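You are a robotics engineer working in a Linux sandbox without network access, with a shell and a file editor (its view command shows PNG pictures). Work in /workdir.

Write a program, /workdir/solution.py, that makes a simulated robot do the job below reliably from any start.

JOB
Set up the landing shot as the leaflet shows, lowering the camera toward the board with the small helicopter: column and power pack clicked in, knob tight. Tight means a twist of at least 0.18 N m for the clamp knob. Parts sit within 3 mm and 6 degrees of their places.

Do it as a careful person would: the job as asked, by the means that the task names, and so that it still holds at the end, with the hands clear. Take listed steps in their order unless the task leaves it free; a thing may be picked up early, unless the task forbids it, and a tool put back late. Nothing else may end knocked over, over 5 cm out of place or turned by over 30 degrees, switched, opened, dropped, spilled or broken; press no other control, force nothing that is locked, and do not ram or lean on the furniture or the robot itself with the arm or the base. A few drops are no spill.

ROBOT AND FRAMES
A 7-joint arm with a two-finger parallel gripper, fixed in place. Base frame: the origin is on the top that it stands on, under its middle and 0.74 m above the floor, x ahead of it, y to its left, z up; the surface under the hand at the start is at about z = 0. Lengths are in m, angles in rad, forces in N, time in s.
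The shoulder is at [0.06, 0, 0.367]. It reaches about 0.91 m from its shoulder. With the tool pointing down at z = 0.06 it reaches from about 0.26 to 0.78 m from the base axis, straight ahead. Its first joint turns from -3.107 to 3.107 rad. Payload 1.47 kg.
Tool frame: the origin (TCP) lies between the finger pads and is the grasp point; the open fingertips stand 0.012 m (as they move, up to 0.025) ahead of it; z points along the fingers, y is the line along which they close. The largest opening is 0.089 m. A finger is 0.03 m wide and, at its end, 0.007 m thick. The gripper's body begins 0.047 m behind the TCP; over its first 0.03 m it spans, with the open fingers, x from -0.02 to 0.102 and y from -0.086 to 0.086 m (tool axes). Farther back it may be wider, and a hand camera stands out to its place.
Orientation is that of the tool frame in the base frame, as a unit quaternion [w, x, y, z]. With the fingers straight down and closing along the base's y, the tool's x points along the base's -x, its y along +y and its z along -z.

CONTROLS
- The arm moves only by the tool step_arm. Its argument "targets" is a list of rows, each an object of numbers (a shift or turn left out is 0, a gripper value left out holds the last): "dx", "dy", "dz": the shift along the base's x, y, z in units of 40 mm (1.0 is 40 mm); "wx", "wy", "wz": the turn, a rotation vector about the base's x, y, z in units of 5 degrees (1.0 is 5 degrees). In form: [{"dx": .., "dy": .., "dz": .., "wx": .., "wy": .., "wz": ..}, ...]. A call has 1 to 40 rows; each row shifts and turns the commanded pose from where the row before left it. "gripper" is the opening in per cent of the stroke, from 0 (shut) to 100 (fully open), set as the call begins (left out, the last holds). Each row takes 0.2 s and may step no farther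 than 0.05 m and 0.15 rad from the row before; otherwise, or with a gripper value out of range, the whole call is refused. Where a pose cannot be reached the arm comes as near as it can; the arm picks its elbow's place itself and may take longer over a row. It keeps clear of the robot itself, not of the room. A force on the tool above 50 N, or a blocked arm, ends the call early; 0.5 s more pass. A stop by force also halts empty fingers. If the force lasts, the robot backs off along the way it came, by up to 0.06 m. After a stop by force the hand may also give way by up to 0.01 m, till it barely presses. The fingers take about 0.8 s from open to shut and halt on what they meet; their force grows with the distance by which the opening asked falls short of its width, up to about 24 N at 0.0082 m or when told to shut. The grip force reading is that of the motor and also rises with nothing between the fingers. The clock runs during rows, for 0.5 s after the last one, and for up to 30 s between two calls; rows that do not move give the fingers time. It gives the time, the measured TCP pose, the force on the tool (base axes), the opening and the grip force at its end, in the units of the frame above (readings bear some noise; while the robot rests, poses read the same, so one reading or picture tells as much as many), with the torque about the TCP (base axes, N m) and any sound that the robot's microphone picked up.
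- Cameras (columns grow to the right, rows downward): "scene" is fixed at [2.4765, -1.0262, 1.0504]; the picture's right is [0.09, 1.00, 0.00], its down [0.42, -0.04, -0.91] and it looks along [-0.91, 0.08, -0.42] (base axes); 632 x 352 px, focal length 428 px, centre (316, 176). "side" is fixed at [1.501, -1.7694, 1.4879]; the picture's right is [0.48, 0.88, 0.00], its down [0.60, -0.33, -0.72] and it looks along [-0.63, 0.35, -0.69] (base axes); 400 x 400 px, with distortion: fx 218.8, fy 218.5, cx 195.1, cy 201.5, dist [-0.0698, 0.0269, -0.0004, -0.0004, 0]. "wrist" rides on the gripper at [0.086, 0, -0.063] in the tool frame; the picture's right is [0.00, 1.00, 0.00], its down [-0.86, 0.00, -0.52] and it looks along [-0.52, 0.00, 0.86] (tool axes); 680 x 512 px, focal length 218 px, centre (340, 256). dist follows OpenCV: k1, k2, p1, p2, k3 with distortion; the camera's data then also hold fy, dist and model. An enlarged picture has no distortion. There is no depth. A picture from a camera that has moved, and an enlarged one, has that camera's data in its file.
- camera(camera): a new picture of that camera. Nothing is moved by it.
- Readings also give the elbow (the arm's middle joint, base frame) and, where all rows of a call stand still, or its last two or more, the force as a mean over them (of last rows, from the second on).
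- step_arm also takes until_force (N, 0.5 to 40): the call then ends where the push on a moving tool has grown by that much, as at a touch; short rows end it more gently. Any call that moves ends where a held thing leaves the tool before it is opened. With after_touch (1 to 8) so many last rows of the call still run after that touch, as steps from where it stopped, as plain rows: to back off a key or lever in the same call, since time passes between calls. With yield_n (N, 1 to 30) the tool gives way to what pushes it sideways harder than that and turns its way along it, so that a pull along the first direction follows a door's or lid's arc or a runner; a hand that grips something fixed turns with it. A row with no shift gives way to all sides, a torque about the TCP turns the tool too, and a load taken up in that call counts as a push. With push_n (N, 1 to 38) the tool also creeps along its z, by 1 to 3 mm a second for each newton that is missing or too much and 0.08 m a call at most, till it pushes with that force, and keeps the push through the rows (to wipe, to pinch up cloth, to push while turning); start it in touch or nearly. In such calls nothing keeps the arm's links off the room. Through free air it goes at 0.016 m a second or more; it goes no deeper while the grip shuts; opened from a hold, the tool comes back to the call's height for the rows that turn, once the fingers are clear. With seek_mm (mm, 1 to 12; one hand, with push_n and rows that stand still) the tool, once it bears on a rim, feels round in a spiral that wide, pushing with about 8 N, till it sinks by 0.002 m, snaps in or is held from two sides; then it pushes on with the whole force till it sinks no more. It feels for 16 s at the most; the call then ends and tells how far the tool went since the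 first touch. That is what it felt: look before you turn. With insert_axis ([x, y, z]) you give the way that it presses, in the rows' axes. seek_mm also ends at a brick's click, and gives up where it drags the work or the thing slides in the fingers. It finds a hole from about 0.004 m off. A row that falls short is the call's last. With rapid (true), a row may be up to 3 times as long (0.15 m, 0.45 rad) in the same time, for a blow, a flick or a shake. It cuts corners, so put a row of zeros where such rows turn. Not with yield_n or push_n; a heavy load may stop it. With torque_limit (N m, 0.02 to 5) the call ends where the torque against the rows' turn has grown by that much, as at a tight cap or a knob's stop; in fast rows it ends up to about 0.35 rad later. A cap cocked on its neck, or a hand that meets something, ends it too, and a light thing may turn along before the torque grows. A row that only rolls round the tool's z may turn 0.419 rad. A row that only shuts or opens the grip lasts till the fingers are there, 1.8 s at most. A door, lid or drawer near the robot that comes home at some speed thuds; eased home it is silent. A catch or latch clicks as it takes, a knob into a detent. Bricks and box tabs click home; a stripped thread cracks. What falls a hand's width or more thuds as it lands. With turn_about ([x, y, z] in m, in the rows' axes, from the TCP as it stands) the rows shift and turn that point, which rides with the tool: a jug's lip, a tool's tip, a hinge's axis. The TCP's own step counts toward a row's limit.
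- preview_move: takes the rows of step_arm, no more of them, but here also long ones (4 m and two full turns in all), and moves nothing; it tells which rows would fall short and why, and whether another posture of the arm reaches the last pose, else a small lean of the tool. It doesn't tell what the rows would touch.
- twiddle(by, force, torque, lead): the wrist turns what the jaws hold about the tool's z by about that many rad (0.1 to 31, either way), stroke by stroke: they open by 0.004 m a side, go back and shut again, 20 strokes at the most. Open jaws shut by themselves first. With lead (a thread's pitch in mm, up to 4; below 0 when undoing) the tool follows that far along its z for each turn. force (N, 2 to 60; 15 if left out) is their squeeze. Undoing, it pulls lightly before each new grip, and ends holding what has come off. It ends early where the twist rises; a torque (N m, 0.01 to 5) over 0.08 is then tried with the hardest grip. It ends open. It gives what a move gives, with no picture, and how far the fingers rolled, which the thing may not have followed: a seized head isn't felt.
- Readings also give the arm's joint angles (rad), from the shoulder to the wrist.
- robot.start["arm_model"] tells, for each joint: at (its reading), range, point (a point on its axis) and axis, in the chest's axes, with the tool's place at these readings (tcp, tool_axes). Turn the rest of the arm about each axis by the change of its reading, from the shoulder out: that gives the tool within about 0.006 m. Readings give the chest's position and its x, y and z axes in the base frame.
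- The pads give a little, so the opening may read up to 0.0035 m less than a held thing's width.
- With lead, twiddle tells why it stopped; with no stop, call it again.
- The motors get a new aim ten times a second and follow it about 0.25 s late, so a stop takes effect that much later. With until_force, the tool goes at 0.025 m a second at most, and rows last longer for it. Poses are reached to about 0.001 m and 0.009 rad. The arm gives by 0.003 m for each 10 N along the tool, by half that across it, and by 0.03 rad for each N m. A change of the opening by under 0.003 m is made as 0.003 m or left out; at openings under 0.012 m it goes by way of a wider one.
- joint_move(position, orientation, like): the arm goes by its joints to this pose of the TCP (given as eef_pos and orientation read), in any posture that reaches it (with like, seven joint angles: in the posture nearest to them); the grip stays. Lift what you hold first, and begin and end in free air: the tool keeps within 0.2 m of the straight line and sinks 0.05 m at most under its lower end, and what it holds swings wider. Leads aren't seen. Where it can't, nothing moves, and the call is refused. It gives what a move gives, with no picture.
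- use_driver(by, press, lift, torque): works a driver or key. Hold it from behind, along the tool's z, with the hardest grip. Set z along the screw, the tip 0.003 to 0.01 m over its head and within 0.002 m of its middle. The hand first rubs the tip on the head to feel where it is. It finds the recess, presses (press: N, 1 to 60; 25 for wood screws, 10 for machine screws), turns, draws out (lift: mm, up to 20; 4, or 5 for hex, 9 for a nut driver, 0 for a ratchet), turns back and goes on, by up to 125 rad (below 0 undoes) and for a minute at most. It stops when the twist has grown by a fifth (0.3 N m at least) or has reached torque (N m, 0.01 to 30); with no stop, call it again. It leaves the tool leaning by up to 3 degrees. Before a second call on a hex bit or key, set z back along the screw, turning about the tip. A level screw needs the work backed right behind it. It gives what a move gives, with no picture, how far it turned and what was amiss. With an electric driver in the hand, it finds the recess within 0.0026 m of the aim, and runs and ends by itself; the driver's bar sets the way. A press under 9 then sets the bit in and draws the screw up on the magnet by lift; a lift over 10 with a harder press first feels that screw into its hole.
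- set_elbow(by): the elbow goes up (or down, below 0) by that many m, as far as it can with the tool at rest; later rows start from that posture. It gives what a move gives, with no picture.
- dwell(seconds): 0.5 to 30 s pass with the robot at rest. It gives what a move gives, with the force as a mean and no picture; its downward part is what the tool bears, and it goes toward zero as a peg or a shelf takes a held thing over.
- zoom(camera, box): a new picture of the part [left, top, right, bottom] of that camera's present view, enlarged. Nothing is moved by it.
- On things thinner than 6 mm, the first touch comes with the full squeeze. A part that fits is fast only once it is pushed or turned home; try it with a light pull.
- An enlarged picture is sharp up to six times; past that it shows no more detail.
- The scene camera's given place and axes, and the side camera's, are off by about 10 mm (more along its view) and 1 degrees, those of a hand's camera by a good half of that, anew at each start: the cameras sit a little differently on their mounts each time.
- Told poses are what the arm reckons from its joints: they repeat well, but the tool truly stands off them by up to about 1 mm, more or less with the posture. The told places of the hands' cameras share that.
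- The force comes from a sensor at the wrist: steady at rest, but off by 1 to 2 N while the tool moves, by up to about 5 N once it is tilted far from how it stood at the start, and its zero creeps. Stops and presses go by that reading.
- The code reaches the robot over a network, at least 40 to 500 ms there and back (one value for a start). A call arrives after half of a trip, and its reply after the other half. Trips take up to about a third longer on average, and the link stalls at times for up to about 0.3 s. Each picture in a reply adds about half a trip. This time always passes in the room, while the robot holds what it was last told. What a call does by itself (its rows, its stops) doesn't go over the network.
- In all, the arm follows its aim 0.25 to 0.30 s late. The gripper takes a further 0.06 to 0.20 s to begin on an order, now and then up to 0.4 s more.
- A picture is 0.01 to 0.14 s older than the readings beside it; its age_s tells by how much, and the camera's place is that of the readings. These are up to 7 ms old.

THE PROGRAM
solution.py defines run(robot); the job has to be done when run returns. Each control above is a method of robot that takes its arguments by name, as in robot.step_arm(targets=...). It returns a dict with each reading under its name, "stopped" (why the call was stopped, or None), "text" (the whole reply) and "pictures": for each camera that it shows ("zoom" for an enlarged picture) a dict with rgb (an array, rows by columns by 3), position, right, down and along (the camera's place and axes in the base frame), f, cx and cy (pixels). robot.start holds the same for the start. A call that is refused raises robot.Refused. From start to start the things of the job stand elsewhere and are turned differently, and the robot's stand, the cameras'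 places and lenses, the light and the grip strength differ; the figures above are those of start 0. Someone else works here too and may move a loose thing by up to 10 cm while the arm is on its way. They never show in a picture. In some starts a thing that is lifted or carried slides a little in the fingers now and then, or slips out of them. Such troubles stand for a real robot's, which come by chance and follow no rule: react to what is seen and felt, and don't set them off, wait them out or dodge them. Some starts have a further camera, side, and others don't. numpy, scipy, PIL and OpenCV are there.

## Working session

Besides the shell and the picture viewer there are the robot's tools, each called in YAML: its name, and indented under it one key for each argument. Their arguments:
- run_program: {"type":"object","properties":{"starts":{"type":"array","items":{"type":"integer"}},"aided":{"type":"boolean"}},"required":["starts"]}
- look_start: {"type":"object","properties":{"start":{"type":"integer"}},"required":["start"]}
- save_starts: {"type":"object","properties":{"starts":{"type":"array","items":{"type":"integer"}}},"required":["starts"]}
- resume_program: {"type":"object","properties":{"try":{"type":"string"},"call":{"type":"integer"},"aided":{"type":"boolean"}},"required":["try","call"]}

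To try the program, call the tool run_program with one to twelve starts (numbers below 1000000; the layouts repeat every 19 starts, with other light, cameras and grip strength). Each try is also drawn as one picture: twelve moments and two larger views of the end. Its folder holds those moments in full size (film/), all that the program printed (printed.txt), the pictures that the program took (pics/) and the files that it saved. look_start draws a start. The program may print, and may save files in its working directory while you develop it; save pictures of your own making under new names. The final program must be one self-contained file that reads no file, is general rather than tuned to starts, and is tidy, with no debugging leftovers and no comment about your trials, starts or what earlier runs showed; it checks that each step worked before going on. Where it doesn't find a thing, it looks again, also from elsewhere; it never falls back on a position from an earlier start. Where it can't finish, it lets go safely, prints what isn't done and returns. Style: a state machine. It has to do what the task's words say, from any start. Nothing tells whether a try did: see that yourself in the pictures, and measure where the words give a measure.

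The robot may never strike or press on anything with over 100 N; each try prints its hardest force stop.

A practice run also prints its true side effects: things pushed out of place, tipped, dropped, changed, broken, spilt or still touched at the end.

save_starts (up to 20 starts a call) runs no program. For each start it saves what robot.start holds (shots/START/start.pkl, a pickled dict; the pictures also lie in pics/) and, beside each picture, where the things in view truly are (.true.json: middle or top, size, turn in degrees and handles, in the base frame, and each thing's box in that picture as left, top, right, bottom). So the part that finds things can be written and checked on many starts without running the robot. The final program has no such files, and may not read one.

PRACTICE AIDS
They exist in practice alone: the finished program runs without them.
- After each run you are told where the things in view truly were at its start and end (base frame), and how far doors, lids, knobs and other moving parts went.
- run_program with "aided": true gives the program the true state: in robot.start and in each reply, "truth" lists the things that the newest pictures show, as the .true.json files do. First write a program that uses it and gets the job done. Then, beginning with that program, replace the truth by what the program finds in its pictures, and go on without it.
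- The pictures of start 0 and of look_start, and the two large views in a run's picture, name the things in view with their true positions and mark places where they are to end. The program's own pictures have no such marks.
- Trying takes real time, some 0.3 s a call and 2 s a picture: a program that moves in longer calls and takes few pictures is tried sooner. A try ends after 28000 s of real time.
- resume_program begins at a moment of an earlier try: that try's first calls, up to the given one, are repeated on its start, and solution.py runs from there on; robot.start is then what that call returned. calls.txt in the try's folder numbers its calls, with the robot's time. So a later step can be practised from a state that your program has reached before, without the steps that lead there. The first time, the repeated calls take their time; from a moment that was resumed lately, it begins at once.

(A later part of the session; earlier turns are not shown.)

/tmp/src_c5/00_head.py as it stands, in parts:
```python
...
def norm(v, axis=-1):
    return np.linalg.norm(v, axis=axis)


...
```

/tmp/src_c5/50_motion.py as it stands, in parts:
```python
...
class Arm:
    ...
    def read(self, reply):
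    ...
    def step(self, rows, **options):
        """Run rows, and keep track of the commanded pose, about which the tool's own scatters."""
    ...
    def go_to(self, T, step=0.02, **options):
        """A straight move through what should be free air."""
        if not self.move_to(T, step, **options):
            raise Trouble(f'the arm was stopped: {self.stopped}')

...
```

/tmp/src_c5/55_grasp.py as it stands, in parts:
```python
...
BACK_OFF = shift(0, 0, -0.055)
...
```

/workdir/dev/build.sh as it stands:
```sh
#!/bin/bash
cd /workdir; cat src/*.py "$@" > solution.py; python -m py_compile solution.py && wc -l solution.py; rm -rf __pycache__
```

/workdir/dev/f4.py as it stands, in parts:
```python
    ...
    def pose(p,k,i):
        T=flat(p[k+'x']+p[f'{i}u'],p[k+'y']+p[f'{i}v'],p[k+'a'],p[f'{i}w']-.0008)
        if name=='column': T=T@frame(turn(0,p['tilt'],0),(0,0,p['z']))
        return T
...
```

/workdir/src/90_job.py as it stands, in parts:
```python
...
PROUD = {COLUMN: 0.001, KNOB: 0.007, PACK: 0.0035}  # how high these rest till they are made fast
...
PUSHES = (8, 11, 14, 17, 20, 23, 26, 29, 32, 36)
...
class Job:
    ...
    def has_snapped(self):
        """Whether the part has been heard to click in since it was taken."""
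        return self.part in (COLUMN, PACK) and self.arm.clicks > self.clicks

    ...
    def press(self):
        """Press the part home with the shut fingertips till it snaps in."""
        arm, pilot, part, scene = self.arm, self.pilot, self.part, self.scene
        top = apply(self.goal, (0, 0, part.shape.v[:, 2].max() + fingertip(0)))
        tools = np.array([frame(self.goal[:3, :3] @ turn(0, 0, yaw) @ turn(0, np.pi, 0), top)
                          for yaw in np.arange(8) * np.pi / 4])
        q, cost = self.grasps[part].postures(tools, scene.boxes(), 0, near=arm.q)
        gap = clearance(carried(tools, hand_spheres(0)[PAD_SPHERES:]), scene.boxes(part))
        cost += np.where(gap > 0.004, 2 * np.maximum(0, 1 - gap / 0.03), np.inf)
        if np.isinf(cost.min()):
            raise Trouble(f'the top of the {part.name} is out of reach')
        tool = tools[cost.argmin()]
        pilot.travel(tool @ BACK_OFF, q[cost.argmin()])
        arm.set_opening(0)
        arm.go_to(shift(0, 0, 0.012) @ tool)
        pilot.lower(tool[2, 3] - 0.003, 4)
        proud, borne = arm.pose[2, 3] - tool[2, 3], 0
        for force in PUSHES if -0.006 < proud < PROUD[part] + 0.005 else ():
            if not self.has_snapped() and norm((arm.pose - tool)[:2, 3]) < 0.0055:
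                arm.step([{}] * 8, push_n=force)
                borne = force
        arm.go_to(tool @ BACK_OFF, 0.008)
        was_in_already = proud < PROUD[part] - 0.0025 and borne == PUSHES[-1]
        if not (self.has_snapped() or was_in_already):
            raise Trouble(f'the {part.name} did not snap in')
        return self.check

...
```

```bash
cd /workdir && for s in 248 256 258; do echo == $s; sed -n '/^== seat_power/,/^== check_power/p' runs/070_start$s/trace.txt | grep -v swing | cut -c1-230; done; sed -n '/^== press_power/,/^== recover/p' runs/050_start192/trace.txt | head -22 | cut -c1-160; grep -n "truth\|power pack" runs/050_start192/printed.txt | head -5
```

```text
== 248
== seat_power-pack t 687.5 call 305 cpu 70
   #306 step_arm 10 [  0.    0.  -18.1] {'until_force': 5} -> [246.1 430.6 255.9] F [0.7 0.  2.8] T [ -10.  180. -140.] w 29.9 stopped in row 9: touch
  left 2.1
   #307 step_arm 3 [0 0 0] {'push_n': 8, 'seek_mm': 3, 'insert_axis': [0, 0, -1]} -> [246.9 431.6 252.7] F [1.1 0.2 8.8] T [ 10. 100. -70.] w 29.9 the tool went since the first touch: [0.0012, 0.0012, -0.0028]
== true_up_power-pack t 707.5 call 307 cpu 70
   #308 step_arm 1 [0.  0.6 0. ]  -> [246.9 431.8 252.6] F [0.6 0.7 8.2] T [ 60. 100. -90.] w 29.9 
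== release_power-pack t 708.5 call 308 cpu 70
   #309 step_arm 1 [0 0 0] {'gripper': 60.135} -> [247.  431.8 252.7] F [0.8 0.8 1.5] T [  10.  190. -150.] w 54.1 
   #310 step_arm 7 [-55.    1.3   1. ]  -> [191.5 432.2 250.4] F [0.7 0.8 1. ] T [  10.  140. -140.] w 54.1 
== press_power-pack t 712.5 call 310 cpu 70
   #314 step_arm 1 [0 0 0] {'gripper': 0.0} -> [262.5 429.6 328.8] F [0.6 0.5 1.1] T [-90.  90. -30.] w 0.0 
   #315 step_arm 3 [  0.   0. -43.]  -> [262.4 429.8 285.3] F [0.5 0.4 1.1] T [-50.  70. -30.] w 0.0 
   #316 step_arm 10 [  0.    0.  -19.9] {'until_force': 4} -> [262.9 430.4 278.7] F [0.3 0.3 1.6] T [-70.  50. -20.] w 0.0 stopped in row 6: touch
  left 7.9
   #317 step_arm 8 [0 0 0] {'push_n': 8} -> [264.1 430.1 277.3] F [ 1.2 -0.6  6.5] T [-120.  -20.  -30.] w 0.0 
   #318 step_arm 8 [0 0 0] {'push_n': 11} -> [264.7 430.7 276.5] F [ 2.  -1.4 10.3] T [-100.    0.  -30.] w 0.0 
   #319 step_arm 8 [0 0 0] {'push_n': 14} -> [265.1 431.  276. ] F [ 1.8 -1.6 13.2] T [-120.   40.  -30.] w 0.0 
   #320 step_arm 8 [0 0 0] {'push_n': 17} -> [265.5 431.7 272.2] F [ 1.1 -2.6 15.3] T [-260.   50.  -20.] w 0.0 heard: snap
   #321 step_arm 8 [-2.8 -2.1 56.6]  -> [259.8 427.6 318.2] F [0.5 0.3 1. ] T [-30.  70. -20.] w 0.0 
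== check_power-pack t 735.1 call 321 cpu 71
== 256
== seat_power-pack t 641.0 call 301 cpu 72
   #302 step_arm 10 [  0.    0.  -18.1] {'until_force': 5} -> [479.  128.9 256.5] F [ 0.1 -1.5  1.4] T [-90. -80. 100.] w 29.9 stopped in row 9: touch
  left 2.8
   #303 step_arm 3 [0 0 0] {'push_n': 8, 'seek_mm': 3, 'insert_axis': [0, 0, -1]} -> [479.6 128.6 253.1] F [ 0.  -1.3  6.8] T [ -80. -140.  180.] w 29.9 the tool went since the first touch: [0.0007, -0.0003, -0.0027]
== true_up_power-pack t 660.8 call 303 cpu 72
   #304 step_arm 1 [0.6 0.5 0. ]  -> [480.6 128.9 252.9] F [0.8 0.7 6.5] T [-130. -210.  190.] w 29.9 
== release_power-pack t 661.7 call 304 cpu 72
   #305 step_arm 1 [0 0 0] {'gripper': 60.135} -> [480.7 129.  253.1] F [ 0.2 -1.3 -0.4] T [-60. -90.  80.] w 54.1 
   #306 step_arm 7 [-38.3  39.5  -0.2]  -> [442.1 166.5 250.5] F [ 0.1 -1.5 -0.8] T [-50. -90. 120.] w 54.1 
== press_power-pack t 665.5 call 306 cpu 72
   #310 step_arm 1 [0 0 0] {'gripper': 0.0} -> [490.3 117.1 328.7] F [ 0.6  0.  -0.4] T [20. 80. 20.] w 0.0 
   #311 step_arm 3 [  0.   0. -43.]  -> [490.7 117.4 285.8] F [ 0.6  0.1 -0.4] T [ 0. 90.  0.] w 0.0 
   #312 step_arm 11 [  0.   0. -20.] {'until_force': 4} -> [491.3 117.3 276.8] F [0.4 0.4 0. ] T [10. 90. 10.] w 0.0 stopped in row 8: touch
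  left 6.1
   #313 step_arm 8 [0 0 0] {'push_n': 8} -> [490.9 117.4 276.4] F [-1.6 -0.3  7. ] T [-10. 180.  20.] w 0.0 
   #314 step_arm 8 [0 0 0] {'push_n': 11} -> [491.  117.5 275.9] F [-2.9 -0.3 10.8] T [ 20. 230.   0.] w 0.0 
   #315 step_arm 8 [0 0 0] {'push_n': 14} -> [491.4 117.8 271.6] F [-3.2 -0.3 11.8] T [-90. 320.   0.] w 0.0 heard: snap
   #316 step_arm 8 [-1.1 -0.8 57.1]  -> [489.2 116.4 320.2] F [ 0.7  0.2 -0.6] T [-20. 110.  10.] w 0.0 
== check_power-pack t 684.5 call 316 cpu 72
== 258
== seat_power-pack t 713.3 call 303 cpu 90
   #304 step_arm 10 [  0.    0.  -18.1] {'until_force': 5} -> [ 485.3 -267.3  255.4] F [-2.1  2.   4.5] T [ 270. -320.  390.] w 30.0 stopped in row 10: touch
  left 1.8
   #305 step_arm 3 [0 0 0] {'push_n': 8, 'seek_mm': 3, 'insert_axis': [0, 0, -1]} -> [ 485.8 -267.6  248.8] F [-2.4  2.8 10.8] T [ 280. -360.  360.] w 30.0 the tool went since the first touch: [0.0006, -0.0001, -0.006] | heard: sn
== true_up_power-pack t 728.5 call 305 cpu 90
   #306 step_arm 1 [-0.  0.  0.]  -> [ 485.9 -267.7  248.9] F [-1.8  2.1  3.3] T [ 320. -360.  360.] w 30.0 
== release_power-pack t 729.6 call 306 cpu 90
   #307 step_arm 1 [0 0 0] {'gripper': 44.482} -> [ 485.9 -267.7  248.9] F [-1.6  1.9  3.6] T [ 300. -370.  380.] w 40.1 
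   #308 step_arm 7 [39.3 38.4 -1.2]  -> [ 525.  -228.2  246.9] F [-1.3  1.6  3.7] T [ 290. -360.  360.] w 40.1 
== check_power-pack t 733.5 call 308 cpu 90
== press_power-pack t 999.0 call 383 cpu 154
   #384 swing [ 448.1 -214.2  328.2] [-0.46, -0.08, -0.04, 2.13, -0.0, 1.1, 0.27] off 0.04
   #385 step_arm 1 [0 0 0] {'gripper': 0.0} -> [ 448.1 -214.6  328.3] F [ 1.5 -0.7 -1.3] T [ 60. 240.   0.] w 0.0 
   #386 step_arm 3 [  0.   0. -43.]  -> [ 448.1 -214.8  285.6] F [ 1.6 -0.5 -1.1] T [ 50. 240.  10.] w 0.0 
   #387 step_arm 7 [  0.    0.  -13.5] {'until_force': 4} -> [ 448.1 -214.7  272.2] F [ 1.7 -0.8 -0.9] T [110. 240.  10.] w 0.0 
  left -4.7
   #388 step_arm 8 [0 0 0] {'push_n': 8} -> [ 448.8 -215.4  271.7] F [-0.8  0.3  7.4] T [160. 390.  10.] w 0.0 
   #389 step_arm 8 [0 0 0] {'push_n': 11} -> [ 449.1 -215.6  271.7] F [-1.9  0.8 10.8] T [200. 410.  10.] w 0.0 
   #390 step_arm 8 [0 0 0] {'push_n': 14} -> [ 449.3 -215.7  271.6] F [-2.3  0.7 13.6] T [240. 440.  20.] w 0.0 
   #391 step_arm 8 [0 0 0] {'push_n': 17} -> [ 449.5 -215.9  271.8] F [-3.2  1.  17. ] T [300. 550.  10.] w 0.0 
   #392 step_arm 8 [0 0 0] {'push_n': 20} -> [ 449.9 -216.1  271.7] F [-4.3  1.7 19.7] T [300. 550.  10.] w 0.0 
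   #393 step_arm 8 [0 0 0] {'push_n': 23} -> [ 450.2 -216.1  271.8] F [-5.2  2.2 22.5] T [360. 620.  40.] w 0.0 
   #394 step_arm 8 [0 0 0] {'push_n': 26} -> [ 450.2 -216.2  271.7] F [-4.9  2.8 25.5] T [380. 610.  40.] w 0.0 
   #395 step_arm 8 [0 0 0] {'push_n': 29} -> [ 450.4 -216.3  271.6] F [-6.   3.5 28.9] T [430. 660.  30.] w 0.0 
   #396 step_arm 8 [0 0 0] {'push_n': 32} -> [ 450.6 -216.4  271.6] F [-7.1  4.1 31.5] T [450. 700.  20.] w 0.0 
   #397 step_arm 8 [0 0 0] {'push_n': 36} -> [ 451.1 -216.6  271.4] F [-9.1  5.2 35.7] T [540. 740.  10.] w 0.0 
   #398 step_arm 8 [-2.7  2.1 57. ]  -> [ 445.6 -212.6  307.3] F [ 1.7 -0.9 -1.2] T [110. 250.   0.] w 0.0 
  TROUBLE the power pack did not snap in
== recover_power-pack t 1034.3 call 398 cpu 154
== press_power-pack t 1104.0 call 427 cpu 162
   #428 swing [ 448.6 -214.   328.6] [-0.52, -0.08, 0.02, 2.13, 0.0, 1.1, 1.83] off 0.02
   #429 step_arm 1 [0 0 0] {'gripper': 0.0} -> [ 448.7 -213.8  328.3] F [ 1.4 -0.6 -1.1] T [ 80. 210.  10.] w 0.0 
3:press: the power pack did not snap in
4:press: the power pack did not snap in
5:press: the power pack did not snap in
6:press: the power pack did not snap in
7:press: the power pack did not snap in
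```

```bash
cd /workdir && python - <<'EOF'
def sub(f, a, b):
    s = open(f).read()
    assert s.count(a) == 1, (f, a, s.count(a))
    open(f, 'w').write(s.replace(a, b))
sub('src/90_job.py', '''        proud, borne = arm.pose[2, 3] - tool[2, 3], 0
        for force in PUSHES if -0.006 < proud < PROUD[part] + 0.005 else ():
            if not self.has_snapped() and norm((arm.pose - tool)[:2, 3]) < 0.0055:
                arm.step([{}] * 8, push_n=force)
                borne = force
        arm.go_to(tool @ BACK_OFF, 0.008)
        was_in_already = proud < PROUD[part] - 0.0025 and borne == PUSHES[-1]
        if not (self.has_snapped() or was_in_already):
''', '''        if -0.006 < arm.pose[2, 3] - tool[2, 3] < PROUD[part] + 0.0065:
            for force in PUSHES:
                if not self.has_snapped() and norm((arm.pose - tool)[:2, 3]) < 0.0055:
                    arm.step([{}] * 8, push_n=force)
        arm.go_to(tool @ BACK_OFF, 0.008)
        if not self.has_snapped():
''')
EOF
sed -n '70,140p' dev/log.py; ls runs/070_start258/*.pk | tail -8
```

```text
    log('  seat',view.name,'sup',DEV['sup'][-1],'' if r is None else 'change %s %s'%(mm(r[:3,3]-old[:3,3]),dg(rotation_between(old,r))[2]))
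    return r
Spotter.measure_seat=_s
_mp=Spotter.measure_placed
def _p(self,parts,*a,**k):
    DEV['sup']=[]; r=_mp(self,parts,*a,**k); sc=self.scene
    for p,s in zip(parts,DEV['sup'][-len(parts):]):
        t=DEV['truth'].get(p); T=sc.parts.get(p)
        if T is None or p.bearer not in (None,*sc.parts): log('  placed',p.name,s,'LOST'); continue
        h=sc.home(p)
        log('  placed',p.name,s,'off',mm(T[:3,3]-h[:3,3]),dg(rotation_between(h,T)),'' if not t else 'err %s %s tilt %s'%(mm(apply(T,p.shape.middle)-t['centre']),dg(yaw_of(flat(0,0,-np.radians(t['yaw']))@T)),t['tilt']))
    if T is not None: overlay(p.shape,T)
    return r
Spotter.measure_placed=_p
_lo=Pilot.lower
def _lw(self,*a,**k):
    r=_lo(self,*a,**k); log('  left',mm(r)); return r
Pilot.lower=_lw
class _P(pickle.Pickler):
    def persistent_id(s,o): return o.name if isinstance(o,Part) else None
class _U(pickle.Unpickler):
    def persistent_load(s,n): return next(p for p in PARTS if p.name==n)
def _state(job):
    return dict(job={k:v for k,v in vars(job).items() if k not in('robot','scene','pilot','arm','spotter','grasps')},scene=vars(job.scene),
        pilot={k:v for k,v in vars(job.pilot).items() if k not in('arm','planner','scene')},arm=dict(mount=job.arm.mount,tone=job.arm.tone,focal=job.arm.focal,clicks=job.arm.clicks,q=job.arm.q,aim=job.arm.aim,pose=job.arm.pose,width=job.arm.width))
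class Halt(BaseException): pass
def _wrap(f):
    @functools.wraps(f)
    def g(job):
        part=job.part.name.replace(' ','-') if job.part else ''
        DEV['state']=f.__name__+'_'+part
        _P(open('s%03d_%s.pk'%(DEV['calls'],DEV['state']),'wb')).dump(_state(job))
        log('==',DEV['state'],'t',DEV['t'],'call',DEV['calls'],'cpu',round(time.process_time()))
        if DEV['stop'] and DEV['state'].startswith(DEV['stop']): raise Halt
        try: return f(job)
        except Trouble as e: log('  TROUBLE',e); raise
        except Exception: log('  TROUBLE BUG',traceback.format_exc()); print('BUG'); raise
    return g
for _n in 'find_board calibrate find_leaflet survey choose plan make_room drag approach pick carry set_down align seat true_up tighten press release check inspect recover unload give_up'.split():
    if hasattr(Job,_n): setattr(Job,_n,_wrap(getattr(Job,_n)))
def run(robot):
    job=Job(robot); state=job.find_board
    if DEV['resume']:
        name,data=DEV['resume']; import base64,zlib
        s=_U(io.BytesIO(zlib.decompress(base64.b64decode(data)))).load()
        vars(job).update(s['job']); vars(job.scene).update(s['scene']); vars(job.pilot).update(s['pilot']); vars(job.arm).update({k:v for k,v in s['arm'].items() if k not in('q','pose','width','aim') or k=='aim' and norm(v[:3,3]-job.arm.pose[:3,3])<.002})
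        DEV['calls']=int(name[1:].split('_')[0]); state=getattr(job,'_'.join(name.split('_')[1:-1]))
    try: job.run(state)
    except Halt: print('halted')
    except Exception: log(traceback.format_exc()); raise
    print('end t',DEV['t'],'calls',DEV['calls'],'cpu',round(time.process_time()),'troubles',job.troubles)
runs/070_start258/s294_carry_power-pack.pk
runs/070_start258/s299_align_power-pack.pk
runs/070_start258/s303_seat_power-pack.pk
runs/070_start258/s305_true_up_power-pack.pk
runs/070_start258/s306_release_power-pack.pk
runs/070_start258/s308_check_power-pack.pk
runs/070_start258/s314_choose_power-pack.pk
runs/070_start258/s314_inspect_.pk
```

```bash
cd /workdir && sed -i 's/< PROUD\[part\] + 0.0065:/< PROUD[part] + 0.005:/' src/90_job.py && cp runs/070_start258/s303_seat_power-pack.pk /tmp/s317_true_up_power-pack.pk && dev/mk.sh - /tmp/s317_true_up_power-pack.pk
```

```text
2299 solution.py
```

resume_program:
  try: "067_start258"
  call: 317

```text
start 258: the program ran to its end; ended at 823 s after 46 calls; force stops 0; side effects: none; picture: runs/071_start258/film.png
truly, at the start (base frame, m): black boulder middle [0.616, -0.357, 0.015], turned 174.0 degrees; white boulder middle [0.733, -0.293, 0.015], turned 169.0 degrees; small helicopter middle [0.55, -0.454, 0.035], turned 67.0 degrees; camera bracket middle [0.236, -0.164, 0.009], turned -127.0 degrees; ring lamp middle [0.407, 0.01, 0.017], turned 83.0 degrees; descent camera middle [0.306, -0.081, 0.038], turned -45.0 degrees; column middle [0.621, -0.207, 0.015], turned 101.0 degrees; clamp knob middle [0.196, -0.232, 0.009], turned -145.0 degrees; power pack middle [0.461, -0.124, 0.01], turned 112.0 degrees
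truly, at the end (base frame, m): black boulder middle [0.544, -0.331, 0.033], turned 135.0 degrees; white boulder middle [0.38, -0.245, 0.033], turned 137.0 degrees; small helicopter middle [0.47, -0.279, 0.053], turned -45.0 degrees; camera bracket middle [0.438, -0.312, 0.167], turned 135.0 degrees; ring lamp middle [0.472, -0.28, 0.171], turned 45.0 degrees; descent camera middle [0.472, -0.28, 0.194], turned -45.0 degrees; column middle [0.396, -0.353, 0.104], turned 135.0 degrees; clamp knob middle [0.396, -0.353, 0.185], turned -7.0 degrees; power pack middle [0.472, -0.28, 0.235], turned -46.0 degrees
The landing shot is set up.
end t 817.4 calls 363 cpu 13 troubles 0
```

```bash
cd /workdir && d=$(ls -d runs/* | tail -1); echo $d; grep -v "swing\|  seat " $d/trace.txt | cut -c1-200 | head -40
```

```text
runs/071_start258
== true_up_power-pack t 0 call 317 cpu 9
   #318 step_arm 1 [ 0.2 -0.2  0. ]  -> [ 485.7 -266.7  250.8] F [-1.5  2.3  4.2] T [ 310. -370.  400.] w 30.0 
== release_power-pack t 769.1 call 318 cpu 9
   #319 step_arm 1 [0 0 0] {'gripper': 60.248} -> [ 485.7 -266.7  250.7] F [-1.5  2.   3.9] T [ 310. -380.  400.] w 54.0 
   #320 step_arm 7 [39.3 38.4 -1.6]  -> [ 525.  -228.1  249.8] F [-1.3  2.1  3.8] T [ 300. -370.  420.] w 54.0 
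== press_power-pack t 772.9 call 320 cpu 9
   #324 step_arm 1 [0 0 0] {'gripper': 0.0} -> [ 473.  -279.9  328.7] F [-0.1 -0.2  0. ] T [ 40. -20.  20.] w 0.0 
   #325 step_arm 3 [  0.   0. -43.]  -> [ 473.2 -279.8  285.4] F [ 0.  -0.1  0.3] T [ 20. -20.  10.] w 0.0 
   #326 step_arm 10 [  0.    0.  -19.9] {'until_force': 4} -> [ 473.5 -279.9  274.2] F [ 0.  -0.2  0. ] T [ 40. -30.  10.] w 0.0 stopped in row 9: touch
  left 3.4
   #327 step_arm 8 [0 0 0] {'push_n': 8} -> [ 473.9 -280.1  272.3] F [-1.6  1.2  6.6] T [90. 50. 10.] w 0.0 heard: snap
   #328 step_arm 8 [-0.6  0.5 56.5]  -> [ 472.7 -278.9  324.1] F [-0.1 -0.2 -0.4] T [ 40. -30.  10.] w 0.0 
== check_power-pack t 789.1 call 328 cpu 9
  placed power pack 0.93 off [-0.1  0.  -0.3] [ 0.3 -0.2 -0.4] 
== choose_power-pack t 796.9 call 333 cpu 10
== inspect_ t 796.9 call 333 cpu 10
  placed black boulder 0.88 off [ 0.6 -0.6  0.8] [-0.3  0.5 -0.5] 
  placed white boulder 0.82 off [-0.1  0.8  0.6] [-0.3 -0.1  1.5] 
  placed helicopter 0.69 off [-0.  -0.3  0.4] [ 0.2 -0.1  0.1] 
  placed column 0.84 off [ 0.  -0.1  1. ] [ 0.1 -0.2  0. ] 
  placed bracket 0.66 off [0.2 0.4 0.4] [-0.2 -0.2 -0.4] 
  placed knob 0.76 off [ 0.2 -0.2 -0.5] [-0.1 -0.5 -0. ] 
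  placed lamp 0.75 off [ 0.4 -0.8 -1. ] [-0.5  0.5 -0. ] 
  placed camera 0.59 off [-0.6  0.   0. ] [-0.   0.5  0.3] 
  placed power pack 0.74 off [-0.5 -0.   0.3] [ 0.2  0.4 -0.6] 
```

```bash
cd /workdir && awk 'length>120' src/*.py | wc -l && dev/build.sh && cp solution.py dev/final_candidate_6.py && rm -rf /tmp/src_c6 && cp -r src /tmp/src_c6 && diff dev/final_candidate_5.py solution.py
```

```text
0
2178 solution.py
657c657
<     scale = min(1., 1.6 * view.pixel_size(spot) / step)
---
>     scale = min(1., 1.6 * max(view.pixel_size(spot), view.pixel_size(spot + stance[:3, 3])) / step)
2087c2087,2088
<         if -0.0025 < pilot.lower(tool[2, 3] + PROUD[part], 4) < 0.005:
---
>         pilot.lower(tool[2, 3] - 0.003, 4)
>         if -0.006 < arm.pose[2, 3] - tool[2, 3] < PROUD[part] + 0.005:
2114c2115
<         if part in PROUD:
---
>         if part in PROUD and norm((self.goal - scene.home(part))[:3, 3]) < 0.02:
```

run_program:
  starts: [261,262,263,264,265,266,267,268,269,270,271,272]

```text
start 261: the program ran to its end; ended at 839 s after 430 calls; force stops 0; side effects: none; picture: runs/072_start261/film.png
truly, at the start (base frame, m): black boulder middle [0.241, 0.182, 0.015], turned 38.0 degrees; white boulder middle [0.169, 0.117, 0.015], turned 81.0 degrees; small helicopter middle [0.198, 0.31, 0.035], turned -42.0 degrees; camera bracket middle [0.557, 0.086, 0.009], turned 76.0 degrees; ring lamp middle [0.725, 0.279, 0.017], turned -54.0 degrees; descent camera middle [0.765, 0.071, 0.038], turned -111.0 degrees; column middle [0.302, 0.004, 0.015], turned -100.0 degrees; clamp knob middle [0.652, 0.202, 0.009], turned -153.0 degrees; power pack middle [0.417, 0.072, 0.01], turned 112.0 degrees
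truly, at the end (base frame, m): black boulder middle [0.383, 0.2, 0.033], turned 0.0 degrees; white boulder middle [0.558, 0.254, 0.033], turned 1.0 degrees; small helicopter middle [0.469, 0.215, 0.053], turned -180.0 degrees; camera bracket middle [0.47, 0.261, 0.167], turned 0.0 degrees; ring lamp middle [0.47, 0.215, 0.171], turned -50.0 degrees; descent camera middle [0.471, 0.216, 0.194], turned -179.0 degrees; column middle [0.47, 0.32, 0.104], turned 180.0 degrees; clamp knob middle [0.47, 0.32, 0.185], turned 24.0 degrees; power pack middle [0.471, 0.216, 0.236], turned -180.0 degrees; camera rig leaflet middle [0.542, 0.46, 0.133], turned 0.0 degrees
pick: the fingers missed the knob
The landing shot is set up.

start 262: the program ran to its end; ended at 861 s after 450 calls; force stops 0; side effects: none; picture: runs/072_start262/film.png
truly, at the start (base frame, m): black boulder middle [0.315, 0.054, 0.015], turned 56.0 degrees; white boulder middle [0.106, 0.259, 0.015], turned 84.0 degrees; small helicopter middle [0.248, 0.178, 0.035], turned 132.0 degrees; camera bracket middle [0.742, 0.355, 0.009], turned 67.0 degrees; ring lamp middle [0.65, 0.074, 0.017], turned 88.0 degrees; descent camera middle [0.616, 0.191, 0.038], turned -113.0 degrees; column middle [0.231, 0.389, 0.015], turned -134.0 degrees; clamp knob middle [0.449, 0.135, 0.009], turned 109.0 degrees; power pack middle [0.778, 0.251, 0.01], turned -119.0 degrees; camera rig leaflet middle [0.407, 0.568, 0.133], turned 0.0 degrees
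truly, at the end (base frame, m): black boulder middle [0.334, 0.25, 0.033], turned 0.0 degrees; white boulder middle [0.508, 0.304, 0.033], turned 0.0 degrees; small helicopter middle [0.42, 0.265, 0.053], turned 0.0 degrees; camera bracket middle [0.42, 0.311, 0.167], turned 0.0 degrees; ring lamp middle [0.421, 0.265, 0.171], turned 120.0 degrees; descent camera middle [0.421, 0.265, 0.194], turned -179.0 degrees; column middle [0.42, 0.37, 0.104], turned 180.0 degrees; clamp knob middle [0.42, 0.37, 0.185], turned 141.0 degrees; power pack middle [0.421, 0.265, 0.235], turned -180.0 degrees; camera rig leaflet middle [0.407, 0.568, 0.133], turned 0.0 degrees
The landing shot is set up.

start 263: the program ran to its end; ended at 768 s after 387 calls; force stops 0; side effects: none; picture: runs/072_start263/film.png
truly, at the start (base frame, m): black boulder middle [0.602, 0.305, 0.015], turned -141.0 degrees; white boulder middle [0.601, 0.472, 0.015], turned -70.0 degrees; small helicopter middle [0.756, 0.347, 0.035], turned -97.0 degrees; camera bracket middle [0.38, -0.193, 0.009], turned 93.0 degrees; ring lamp middle [0.214, -0.205, 0.017], turned -113.0 degrees; descent camera middle [0.393, 0.38, 0.038], turned -38.0 degrees; column middle [0.656, 0.247, 0.086], turned -151.0 degrees; clamp knob middle [0.247, 0.199, 0.009], turned 49.0 degrees; power pack middle [0.155, 0.231, 0.01], turned -92.0 degrees
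truly, at the end (base frame, m): black boulder middle [0.472, 0.261, 0.033], turned -135.0 degrees; white boulder middle [0.387, 0.097, 0.033], turned -134.0 degrees; small helicopter middle [0.421, 0.187, 0.053], turned 45.0 degrees; camera bracket middle [0.454, 0.155, 0.167], turned -135.0 degrees; ring lamp middle [0.422, 0.188, 0.171], turned -178.0 degrees; descent camera middle [0.422, 0.187, 0.194], turned 45.0 degrees; column middle [0.495, 0.113, 0.104], turned 135.0 degrees; clamp knob middle [0.495, 0.113, 0.185], turned 155.0 degrees; power pack middle [0.422, 0.188, 0.236], turned 44.0 degrees
The landing shot is set up.

start 264: the program ran to its end; ended at 820 s after 401 calls; force stops 1, the hardest at 50 N; side effects: none; picture: runs/072_start264/film.png
truly, at the start (base frame, m): black boulder middle [0.313, 0.035, 0.015], turned 18.0 degrees; white boulder middle [0.179, 0.098, 0.015], turned 96.0 degrees; small helicopter middle [0.227, 0.214, 0.035], turned 9.0 degrees; camera bracket middle [0.777, 0.224, 0.009], turned -83.0 degrees; ring lamp middle [0.608, -0.018, 0.017], turned 24.0 degrees; descent camera middle [0.802, -0.028, 0.038], turned 21.0 degrees; column middle [0.291, 0.312, 0.015], turned 16.0 degrees; clamp knob middle [0.638, 0.065, 0.009], turned 179.0 degrees; power pack middle [0.691, 0.144, 0.01], turned 106.0 degrees
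truly, at the end (base frame, m): black boulder middle [0.384, 0.15, 0.033], turned 0.0 degrees; white boulder middle [0.558, 0.205, 0.033], turned 2.0 degrees; small helicopter middle [0.47, 0.165, 0.053], turned 0.0 degrees; camera bracket middle [0.47, 0.211, 0.167], turned 0.0 degrees; ring lamp middle [0.47, 0.164, 0.171], turned 58.0 degrees; descent camera middle [0.47, 0.164, 0.194], turned -179.0 degrees; column middle [0.47, 0.27, 0.104], turned 180.0 degrees; clamp knob middle [0.47, 0.27, 0.185], turned -163.0 degrees; power pack middle [0.47, 0.164, 0.235], turned -179.0 degrees
carry: the arm was stopped: the held thing left the tool; the commanded pose is now the measured one
The landing shot is set up.

start 265: the program ran to its end; ended at 963 s after 439 calls; force stops 0; side effects: none; picture: runs/072_start265/film.png
truly, at the start (base frame, m): black boulder middle [0.275, -0.013, 0.015], turned 52.0 degrees; white boulder middle [0.154, 0.009, 0.015], turned 74.0 degrees; small helicopter middle [0.199, 0.198, 0.035], turned -166.0 degrees; camera bracket middle [0.723, 0.305, 0.009], turned 94.0 degrees; ring lamp middle [0.483, -0.043, 0.017], turned -15.0 degrees; descent camera middle [0.817, 0.052, 0.038], turned 170.0 degrees; column middle [0.147, 0.343, 0.015], turned -88.0 degrees; clamp knob middle [0.438, 0.059, 0.009], turned -94.0 degrees; power pack middle [0.361, 0.331, 0.01], turned 169.0 degrees; camera rig leaflet middle [0.432, 0.47, 0.133], turned 0.0 degrees
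truly, at the end (base frame, m): black boulder middle [0.333, 0.15, 0.033], turned 0.0 degrees; white boulder middle [0.507, 0.204, 0.033], turned 0.0 degrees; small helicopter middle [0.421, 0.165, 0.053], turned -180.0 degrees; camera bracket middle [0.42, 0.211, 0.167], turned 0.0 degrees; ring lamp middle [0.42, 0.165, 0.171], turned 16.0 degrees; descent camera middle [0.42, 0.164, 0.194], turned 1.0 degrees; column middle [0.42, 0.27, 0.104], turned 180.0 degrees; clamp knob middle [0.42, 0.27, 0.185], turned -80.0 degrees; power pack middle [0.42, 0.164, 0.235], turned -179.0 degrees
The landing shot is set up.

start 266: the program ran to its end; ended at 820 s after 349 calls; force stops 0; side effects: none; picture: runs/072_start266/film.png
truly, at the start (base frame, m): black boulder middle [0.264, 0.121, 0.015], turned 32.0 degrees; white boulder middle [0.185, 0.054, 0.015], turned 82.0 degrees; small helicopter middle [0.52, 0.024, 0.035], turned 128.0 degrees; camera bracket middle [0.811, 0.166, 0.009], turned 110.0 degrees; ring lamp middle [0.717, -0.036, 0.017], turned -70.0 degrees; descent camera middle [0.818, -0.063, 0.038], turned 114.0 degrees; column middle [0.238, 0.257, 0.015], turned -33.0 degrees; clamp knob middle [0.628, 0.052, 0.009], turned -167.0 degrees; power pack middle [0.698, 0.245, 0.01], turned -92.0 degrees
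truly, at the end (base frame, m): black boulder middle [0.433, 0.15, 0.033], turned 0.0 degrees; white boulder middle [0.608, 0.204, 0.033], turned 0.0 degrees; small helicopter middle [0.52, 0.165, 0.053], turned 180.0 degrees; camera bracket middle [0.52, 0.211, 0.167], turned 0.0 degrees; ring lamp middle [0.52, 0.166, 0.171], turned -36.0 degrees; descent camera middle [0.52, 0.166, 0.194], turned -180.0 degrees; column middle [0.52, 0.27, 0.104], turned 180.0 degrees; clamp knob middle [0.52, 0.27, 0.185], turned -152.0 degrees; power pack middle [0.52, 0.166, 0.236], turned 179.0 degrees; camera rig leaflet middle [0.572, 0.437, 0.133], turned -1.0 degrees
The landing shot is set up.

start 267: the program ran to its end; ended at 677 s after 331 calls; force stops 0; side effects: none; picture: runs/072_start267/film.png
truly, at the start (base frame, m): black boulder middle [0.238, 0.651, 0.015], turned -82.0 degrees; white boulder middle [0.068, 0.678, 0.015], turned -50.0 degrees; small helicopter middle [0.314, 0.625, 0.035], turned 100.0 degrees; camera bracket middle [0.365, 0.145, 0.009], turned -6.0 degrees; ring lamp middle [0.271, 0.205, 0.017], turned -102.0 degrees; descent camera middle [0.089, 0.302, 0.038], turned -51.0 degrees; column middle [0.098, 0.536, 0.015], turned 54.0 degrees; clamp knob middle [0.235, 0.031, 0.009], turned -118.0 degrees; power pack middle [0.477, 0.21, 0.01], turned -63.0 degrees; camera rig leaflet middle [0.542, 0.511, 0.133], turned -97.0 degrees
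truly, at the end (base frame, m): black boulder middle [0.249, 0.517, 0.033], turned -90.0 degrees; white boulder middle [0.304, 0.343, 0.033], turned -90.0 degrees; small helicopter middle [0.264, 0.43, 0.053], turned 90.0 degrees; camera bracket middle [0.311, 0.43, 0.167], turned -90.0 degrees; ring lamp middle [0.265, 0.431, 0.171], turned -78.0 degrees; descent camera middle [0.265, 0.431, 0.194], turned -89.0 degrees; column middle [0.37, 0.43, 0.104], turned -90.0 degrees; clamp knob middle [0.37, 0.43, 0.185], turned 72.0 degrees; power pack middle [0.265, 0.431, 0.236], turned 90.0 degrees; camera rig leaflet middle [0.542, 0.511, 0.133], turned -97.0 degrees
The landing shot is set up.

start 268: the program ran to its end; ended at 752 s after 384 calls; force stops 1, the hardest at 50 N; side effects: none; picture: runs/072_start268/film.png
truly, at the start (base frame, m): black boulder middle [0.321, -0.074, 0.015], turned -19.0 degrees; white boulder middle [0.195, -0.058, 0.015], turned 33.0 degrees; small helicopter middle [0.398, -0.023, 0.035], turned 130.0 degrees; camera bracket middle [0.822, -0.262, 0.009], turned -43.0 degrees; ring lamp middle [0.536, -0.452, 0.017], turned 4.0 degrees; descent camera middle [0.365, -0.284, 0.038], turned -63.0 degrees; column middle [0.264, -0.235, 0.015], turned 73.0 degrees; clamp knob middle [0.665, -0.303, 0.009], turned -109.0 degrees; power pack middle [0.617, -0.156, 0.01], turned -45.0 degrees
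truly, at the end (base frame, m): black boulder middle [0.377, -0.165, 0.033], turned -46.0 degrees; white boulder middle [0.54, -0.25, 0.033], turned -44.0 degrees; small helicopter middle [0.449, -0.216, 0.053], turned 135.0 degrees; camera bracket middle [0.482, -0.183, 0.167], turned -45.0 degrees; ring lamp middle [0.45, -0.215, 0.171], turned 18.0 degrees; descent camera middle [0.45, -0.215, 0.194], turned -45.0 degrees; column middle [0.523, -0.141, 0.104], turned 135.0 degrees; clamp knob middle [0.523, -0.141, 0.185], turned -107.0 degrees; power pack middle [0.45, -0.215, 0.236], turned 135.0 degrees; camera rig leaflet middle [0.665, -0.012, 0.133], turned -46.0 degrees
The landing shot is set up.

start 269: the program ran to its end; ended at 724 s after 384 calls; force stops 0; side effects: none; picture: runs/072_start269/film.png
truly, at the start (base frame, m): small helicopter middle [0.249, 0.185, 0.035], turned 97.0 degrees; camera bracket middle [0.676, -0.005, 0.009], turned -169.0 degrees; ring lamp middle [0.696, 0.159, 0.017], turned 142.0 degrees; descent camera middle [0.595, 0.036, 0.038], turned 84.0 degrees; column middle [0.111, 0.277, 0.015], turned -157.0 degrees; clamp knob middle [0.374, -0.013, 0.009], turned -158.0 degrees; power pack middle [0.341, 0.048, 0.01], turned 12.0 degrees; camera rig leaflet middle [0.507, 0.443, 0.133], turned 1.0 degrees
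truly, at the end (base frame, m): black boulder middle [0.333, 0.15, 0.033], turned 0.0 degrees; white boulder middle [0.508, 0.205, 0.033], turned 0.0 degrees; small helicopter middle [0.421, 0.165, 0.053], turned 0.0 degrees; camera bracket middle [0.42, 0.211, 0.167], turned 0.0 degrees; ring lamp middle [0.419, 0.165, 0.171], turned 155.0 degrees; descent camera middle [0.419, 0.165, 0.194], turned 0.0 degrees; column middle [0.42, 0.27, 0.104], turned 0.0 degrees; clamp knob middle [0.42, 0.27, 0.185], turned 70.0 degrees; power pack middle [0.419, 0.165, 0.235], turned 180.0 degrees; camera rig leaflet middle [0.507, 0.443, 0.133], turned 1.0 degrees
The landing shot is set up.

start 270: the program ran to its end; ended at 953 s after 455 calls; force stops 0; side effects: none; picture: runs/072_start270/film.png
truly, at the start (base frame, m): black boulder middle [0.25, 0.105, 0.015], turned 46.0 degrees; white boulder middle [0.171, 0.1, 0.015], turned 83.0 degrees; small helicopter middle [0.287, 0.378, 0.035], turned -77.0 degrees; camera bracket middle [0.723, 0.335, 0.009], turned 92.0 degrees; ring lamp middle [0.722, 0.232, 0.017], turned 58.0 degrees; descent camera middle [0.659, 0.07, 0.038], turned -177.0 degrees; column middle [0.198, 0.28, 0.015], turned 10.0 degrees; clamp knob middle [0.65, 0.138, 0.009], turned -96.0 degrees; power pack middle [0.731, 0.412, 0.01], turned -174.0 degrees
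truly, at the end (base frame, m): black boulder middle [0.383, 0.249, 0.033], turned 1.0 degrees; white boulder middle [0.558, 0.305, 0.033], turned -1.0 degrees; small helicopter middle [0.47, 0.265, 0.053], turned -180.0 degrees; camera bracket middle [0.47, 0.311, 0.167], turned 0.0 degrees; ring lamp middle [0.47, 0.265, 0.171], turned 83.0 degrees; descent camera middle [0.471, 0.266, 0.194], turned -180.0 degrees; column middle [0.47, 0.37, 0.104], turned 180.0 degrees; clamp knob middle [0.47, 0.37, 0.185], turned -81.0 degrees; power pack middle [0.471, 0.266, 0.235], turned 179.0 degrees; camera rig leaflet middle [0.47, 0.564, 0.133], turned 0.0 degrees
seat: the camera does not find its seat
align: the arm was stopped: stopped in row 3: the force on the tool changed by as much as was asked; the commanded pose now lies on the row's line, as far along as the tool got
align: the arm was stopped: stopped in row 3: the force on the tool changed by as much as was asked; the commanded pose now lies on the row's line, as far along as the tool got
align: the arm was stopped: stopped in row 3: the force on the tool changed by as much as was asked; the commanded pose now lies on the row's line, as far along as the tool got
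The landing shot is set up.

start 271: the program ran to its end; ended at 787 s after 400 calls; force stops 0; side effects: none; picture: runs/072_start271/film.png
truly, at the start (base frame, m): black boulder middle [0.199, -0.258, 0.015], turned 13.0 degrees; white boulder middle [0.157, -0.139, 0.015], turned -7.0 degrees; small helicopter middle [0.289, -0.09, 0.035], turned -47.0 degrees; camera bracket middle [0.808, -0.287, 0.009], turned -3.0 degrees; ring lamp middle [0.763, -0.43, 0.017], turned -48.0 degrees; descent camera middle [0.551, -0.448, 0.038], turned 154.0 degrees; column middle [0.373, 0.128, 0.015], turned -164.0 degrees; clamp knob middle [0.543, -0.36, 0.009], turned -23.0 degrees; power pack middle [0.35, -0.381, 0.01], turned -82.0 degrees
truly, at the end (base frame, m): black boulder middle [0.377, -0.165, 0.033], turned -45.0 degrees; white boulder middle [0.539, -0.249, 0.033], turned -46.0 degrees; small helicopter middle [0.45, -0.216, 0.053], turned -45.0 degrees; camera bracket middle [0.482, -0.183, 0.167], turned -45.0 degrees; ring lamp middle [0.449, -0.216, 0.171], turned -170.0 degrees; descent camera middle [0.45, -0.216, 0.194], turned 136.0 degrees; column middle [0.523, -0.141, 0.104], turned 135.0 degrees; clamp knob middle [0.523, -0.141, 0.185], turned -13.0 degrees; power pack middle [0.45, -0.216, 0.235], turned 135.0 degrees; camera rig leaflet middle [0.66, -0.004, 0.133], turned -45.0 degrees
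The landing shot is set up.

start 272: the program ran to its end; ended at 744 s after 396 calls; force stops 1, the hardest at 50 N; side effects: none; picture: runs/072_start272/film.png
truly, at the start (base frame, m): black boulder middle [0.379, -0.031, 0.015], turned 27.0 degrees; small helicopter middle [0.19, 0.195, 0.035], turned -26.0 degrees; camera bracket middle [0.762, 0.076, 0.009], turned -175.0 degrees; ring lamp middle [0.755, 0.203, 0.017], turned -157.0 degrees; descent camera middle [0.873, 0.206, 0.038], turned -85.0 degrees; column middle [0.456, 0.063, 0.015], turned 4.0 degrees; clamp knob middle [0.645, 0.001, 0.009], turned -96.0 degrees; power pack middle [0.64, 0.307, 0.01], turned -74.0 degrees; camera rig leaflet middle [0.47, 0.464, 0.133], turned 0.0 degrees
truly, at the end (base frame, m): black boulder middle [0.383, 0.151, 0.033], turned 0.0 degrees; white boulder middle [0.558, 0.204, 0.033], turned 0.0 degrees; small helicopter middle [0.47, 0.165, 0.053], turned 0.0 degrees; camera bracket middle [0.47, 0.211, 0.167], turned 0.0 degrees; ring lamp middle [0.47, 0.165, 0.171], turned -143.0 degrees; descent camera middle [0.47, 0.164, 0.194], turned -178.0 degrees; column middle [0.47, 0.27, 0.104], turned -180.0 degrees; clamp knob middle [0.47, 0.27, 0.185], turned -83.0 degrees; power pack middle [0.47, 0.164, 0.235], turned -178.0 degrees; camera rig leaflet middle [0.47, 0.464, 0.133], turned 0.0 degrees
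carry: the arm was stopped: the held thing left the tool; the commanded pose is now the measured one
The landing shot is set up.
```

```bash
cd /workdir && cmp solution.py dev/final_candidate_6.py && grep -n "^COLUMN = " -A9 solution.py && grep -n "def column_shape" -A14 solution.py; python - <<'EOF'
import numpy as np
# black, white, heli, bracket, lamp, camera, column, knob, pack : x, y (mm), yaw
R={261:[(383,200,0),(558,254,1),(469,215,-180),(470,261,0),(470,215,0),(471,216,-179),(470,320,180),(470,320,0),(471,216,-180)],
262:[(334,250,0),(508,304,0),(420,265,0),(420,311,0),(421,265,0),(421,265,-179),(420,370,180),(420,370,0),(421,265,-180)],
263:[(472,261,-135),(387,97,-134),(421,187,45),(454,155,-135),(422,188,0),(422,187,45),(495,113,135),(495,113,0),(422,188,44)],
264:[(384,150,0),(558,205,2),(470,165,0),(470,211,0),(470,164,0),(470,164,-179),(470,270,180),(470,270,0),(470,164,-179)],
265:[(333,150,0),(507,204,0),(421,165,-180),(420,211,0),(420,165,0),(420,164,1),(420,270,180),(420,270,0),(420,164,-179)],
266:[(433,150,0),(608,204,0),(520,165,180),(520,211,0),(520,166,0),(520,166,-180),(520,270,180),(520,270,0),(520,166,179)],
267:[(249,517,-90),(304,343,-90),(264,430,90),(311,430,-90),(265,431,0),(265,431,-89),(370,430,-90),(370,430,0),(265,431,90)],
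268:[(377,-165,-46),(540,-250,-44),(449,-216,135),(482,-183,-45),(450,-215,0),(450,-215,-45),(523,-141,135),(523,-141,0),(450,-215,135)],
269:[(333,150,0),(508,205,0),(421,165,0),(420,211,0),(419,165,0),(419,165,0),(420,270,0),(420,270,0),(419,165,180)],
270:[(383,249,1),(558,305,-1),(470,265,-180),(470,311,0),(470,265,0),(471,266,-180),(470,370,180),(470,370,0),(471,266,179)],
271:[(377,-165,-45),(539,-249,-46),(450,-216,-45),(482,-183,-45),(449,-216,0),(450,-216,136),(523,-141,135),(523,-141,0),(450,-216,135)],
272:[(383,151,0),(558,204,0),(470,165,0),(470,211,0),(470,165,0),(470,164,-178),(470,270,-180),(470,270,0),(470,164,-178)]}
off=[(-87,-120),(87,-65),(0,-105),(0,-59),(0,-105),(0,-105),(0,0),(0,0),(0,-105)]
for s,r in R.items():
    r=np.array(r,float); a=np.radians(r[3,2]); M=np.array([[np.cos(a),-np.sin(a)],[np.sin(a),np.cos(a)]])
    e=np.linalg.norm(r[:,:2]-(r[6,:2]+np.array(off)@M.T),axis=1)
    y=[abs((r[i,2]-r[3,2]+m/2)%m-m/2) for i,m in((0,360),(1,360),(2,180),(5,180),(8,180))]
    print(s,'worst mm',e.max().round(1),'worst deg',max(y))
EOF
```

```text
411:COLUMN = Part(
412-    'column', Shape(loft([square(33, 33, 0), square(36, 36, 1.5), square(36, 36, 43)]), block(22, 22, 43, 140),
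413-                    block(14, 14, 140, 155), post(3.9, 155, 172, n=16)),
414-    [box(36, 36, 0, 43), box(22, 22, 43, 140), box(14, 14, 140, 172)],
415-    [Grip(X, 22, patch((0, 0), (-10, 10), (48, 138)), 0.6), Grip(X, 36, patch((0, 0), (-17, 17), (3, 42)), 0.2),
416-     *corner_grips((36, 0, 0), (0, 0, 43), patch((0, 0), (-17, 17), (21.5, 21.5)))],
417-    'pale', (*SOCKET, GROUND), 41, 4, 3.2, (0, 0, 57))
418-BRACKET = Part(
419-    'bracket', Shape(loft([square(s, s, z) for s, z in ((28.6, 0), (28.6, 18), (14.6, 18), (14.6, 0))], hollow=True),
420-                     block(17.7, 65.3, 0, 18, 0, -46.95),
261 worst mm 1.4 worst deg 1.0
262 worst mm 1.4 worst deg 1.0
263 worst mm 1.7 worst deg 1.0
264 worst mm 1.0 worst deg 2.0
265 worst mm 1.0 worst deg 1.0
266 worst mm 1.4 worst deg 1.0
267 worst mm 1.0 worst deg 1.0
268 worst mm 2.1 worst deg 1.0
269 worst mm 1.0 worst deg 0.0
270 worst mm 1.4 worst deg 1.0
271 worst mm 1.5 worst deg 1.0
272 worst mm 1.4 worst deg 2.0
```

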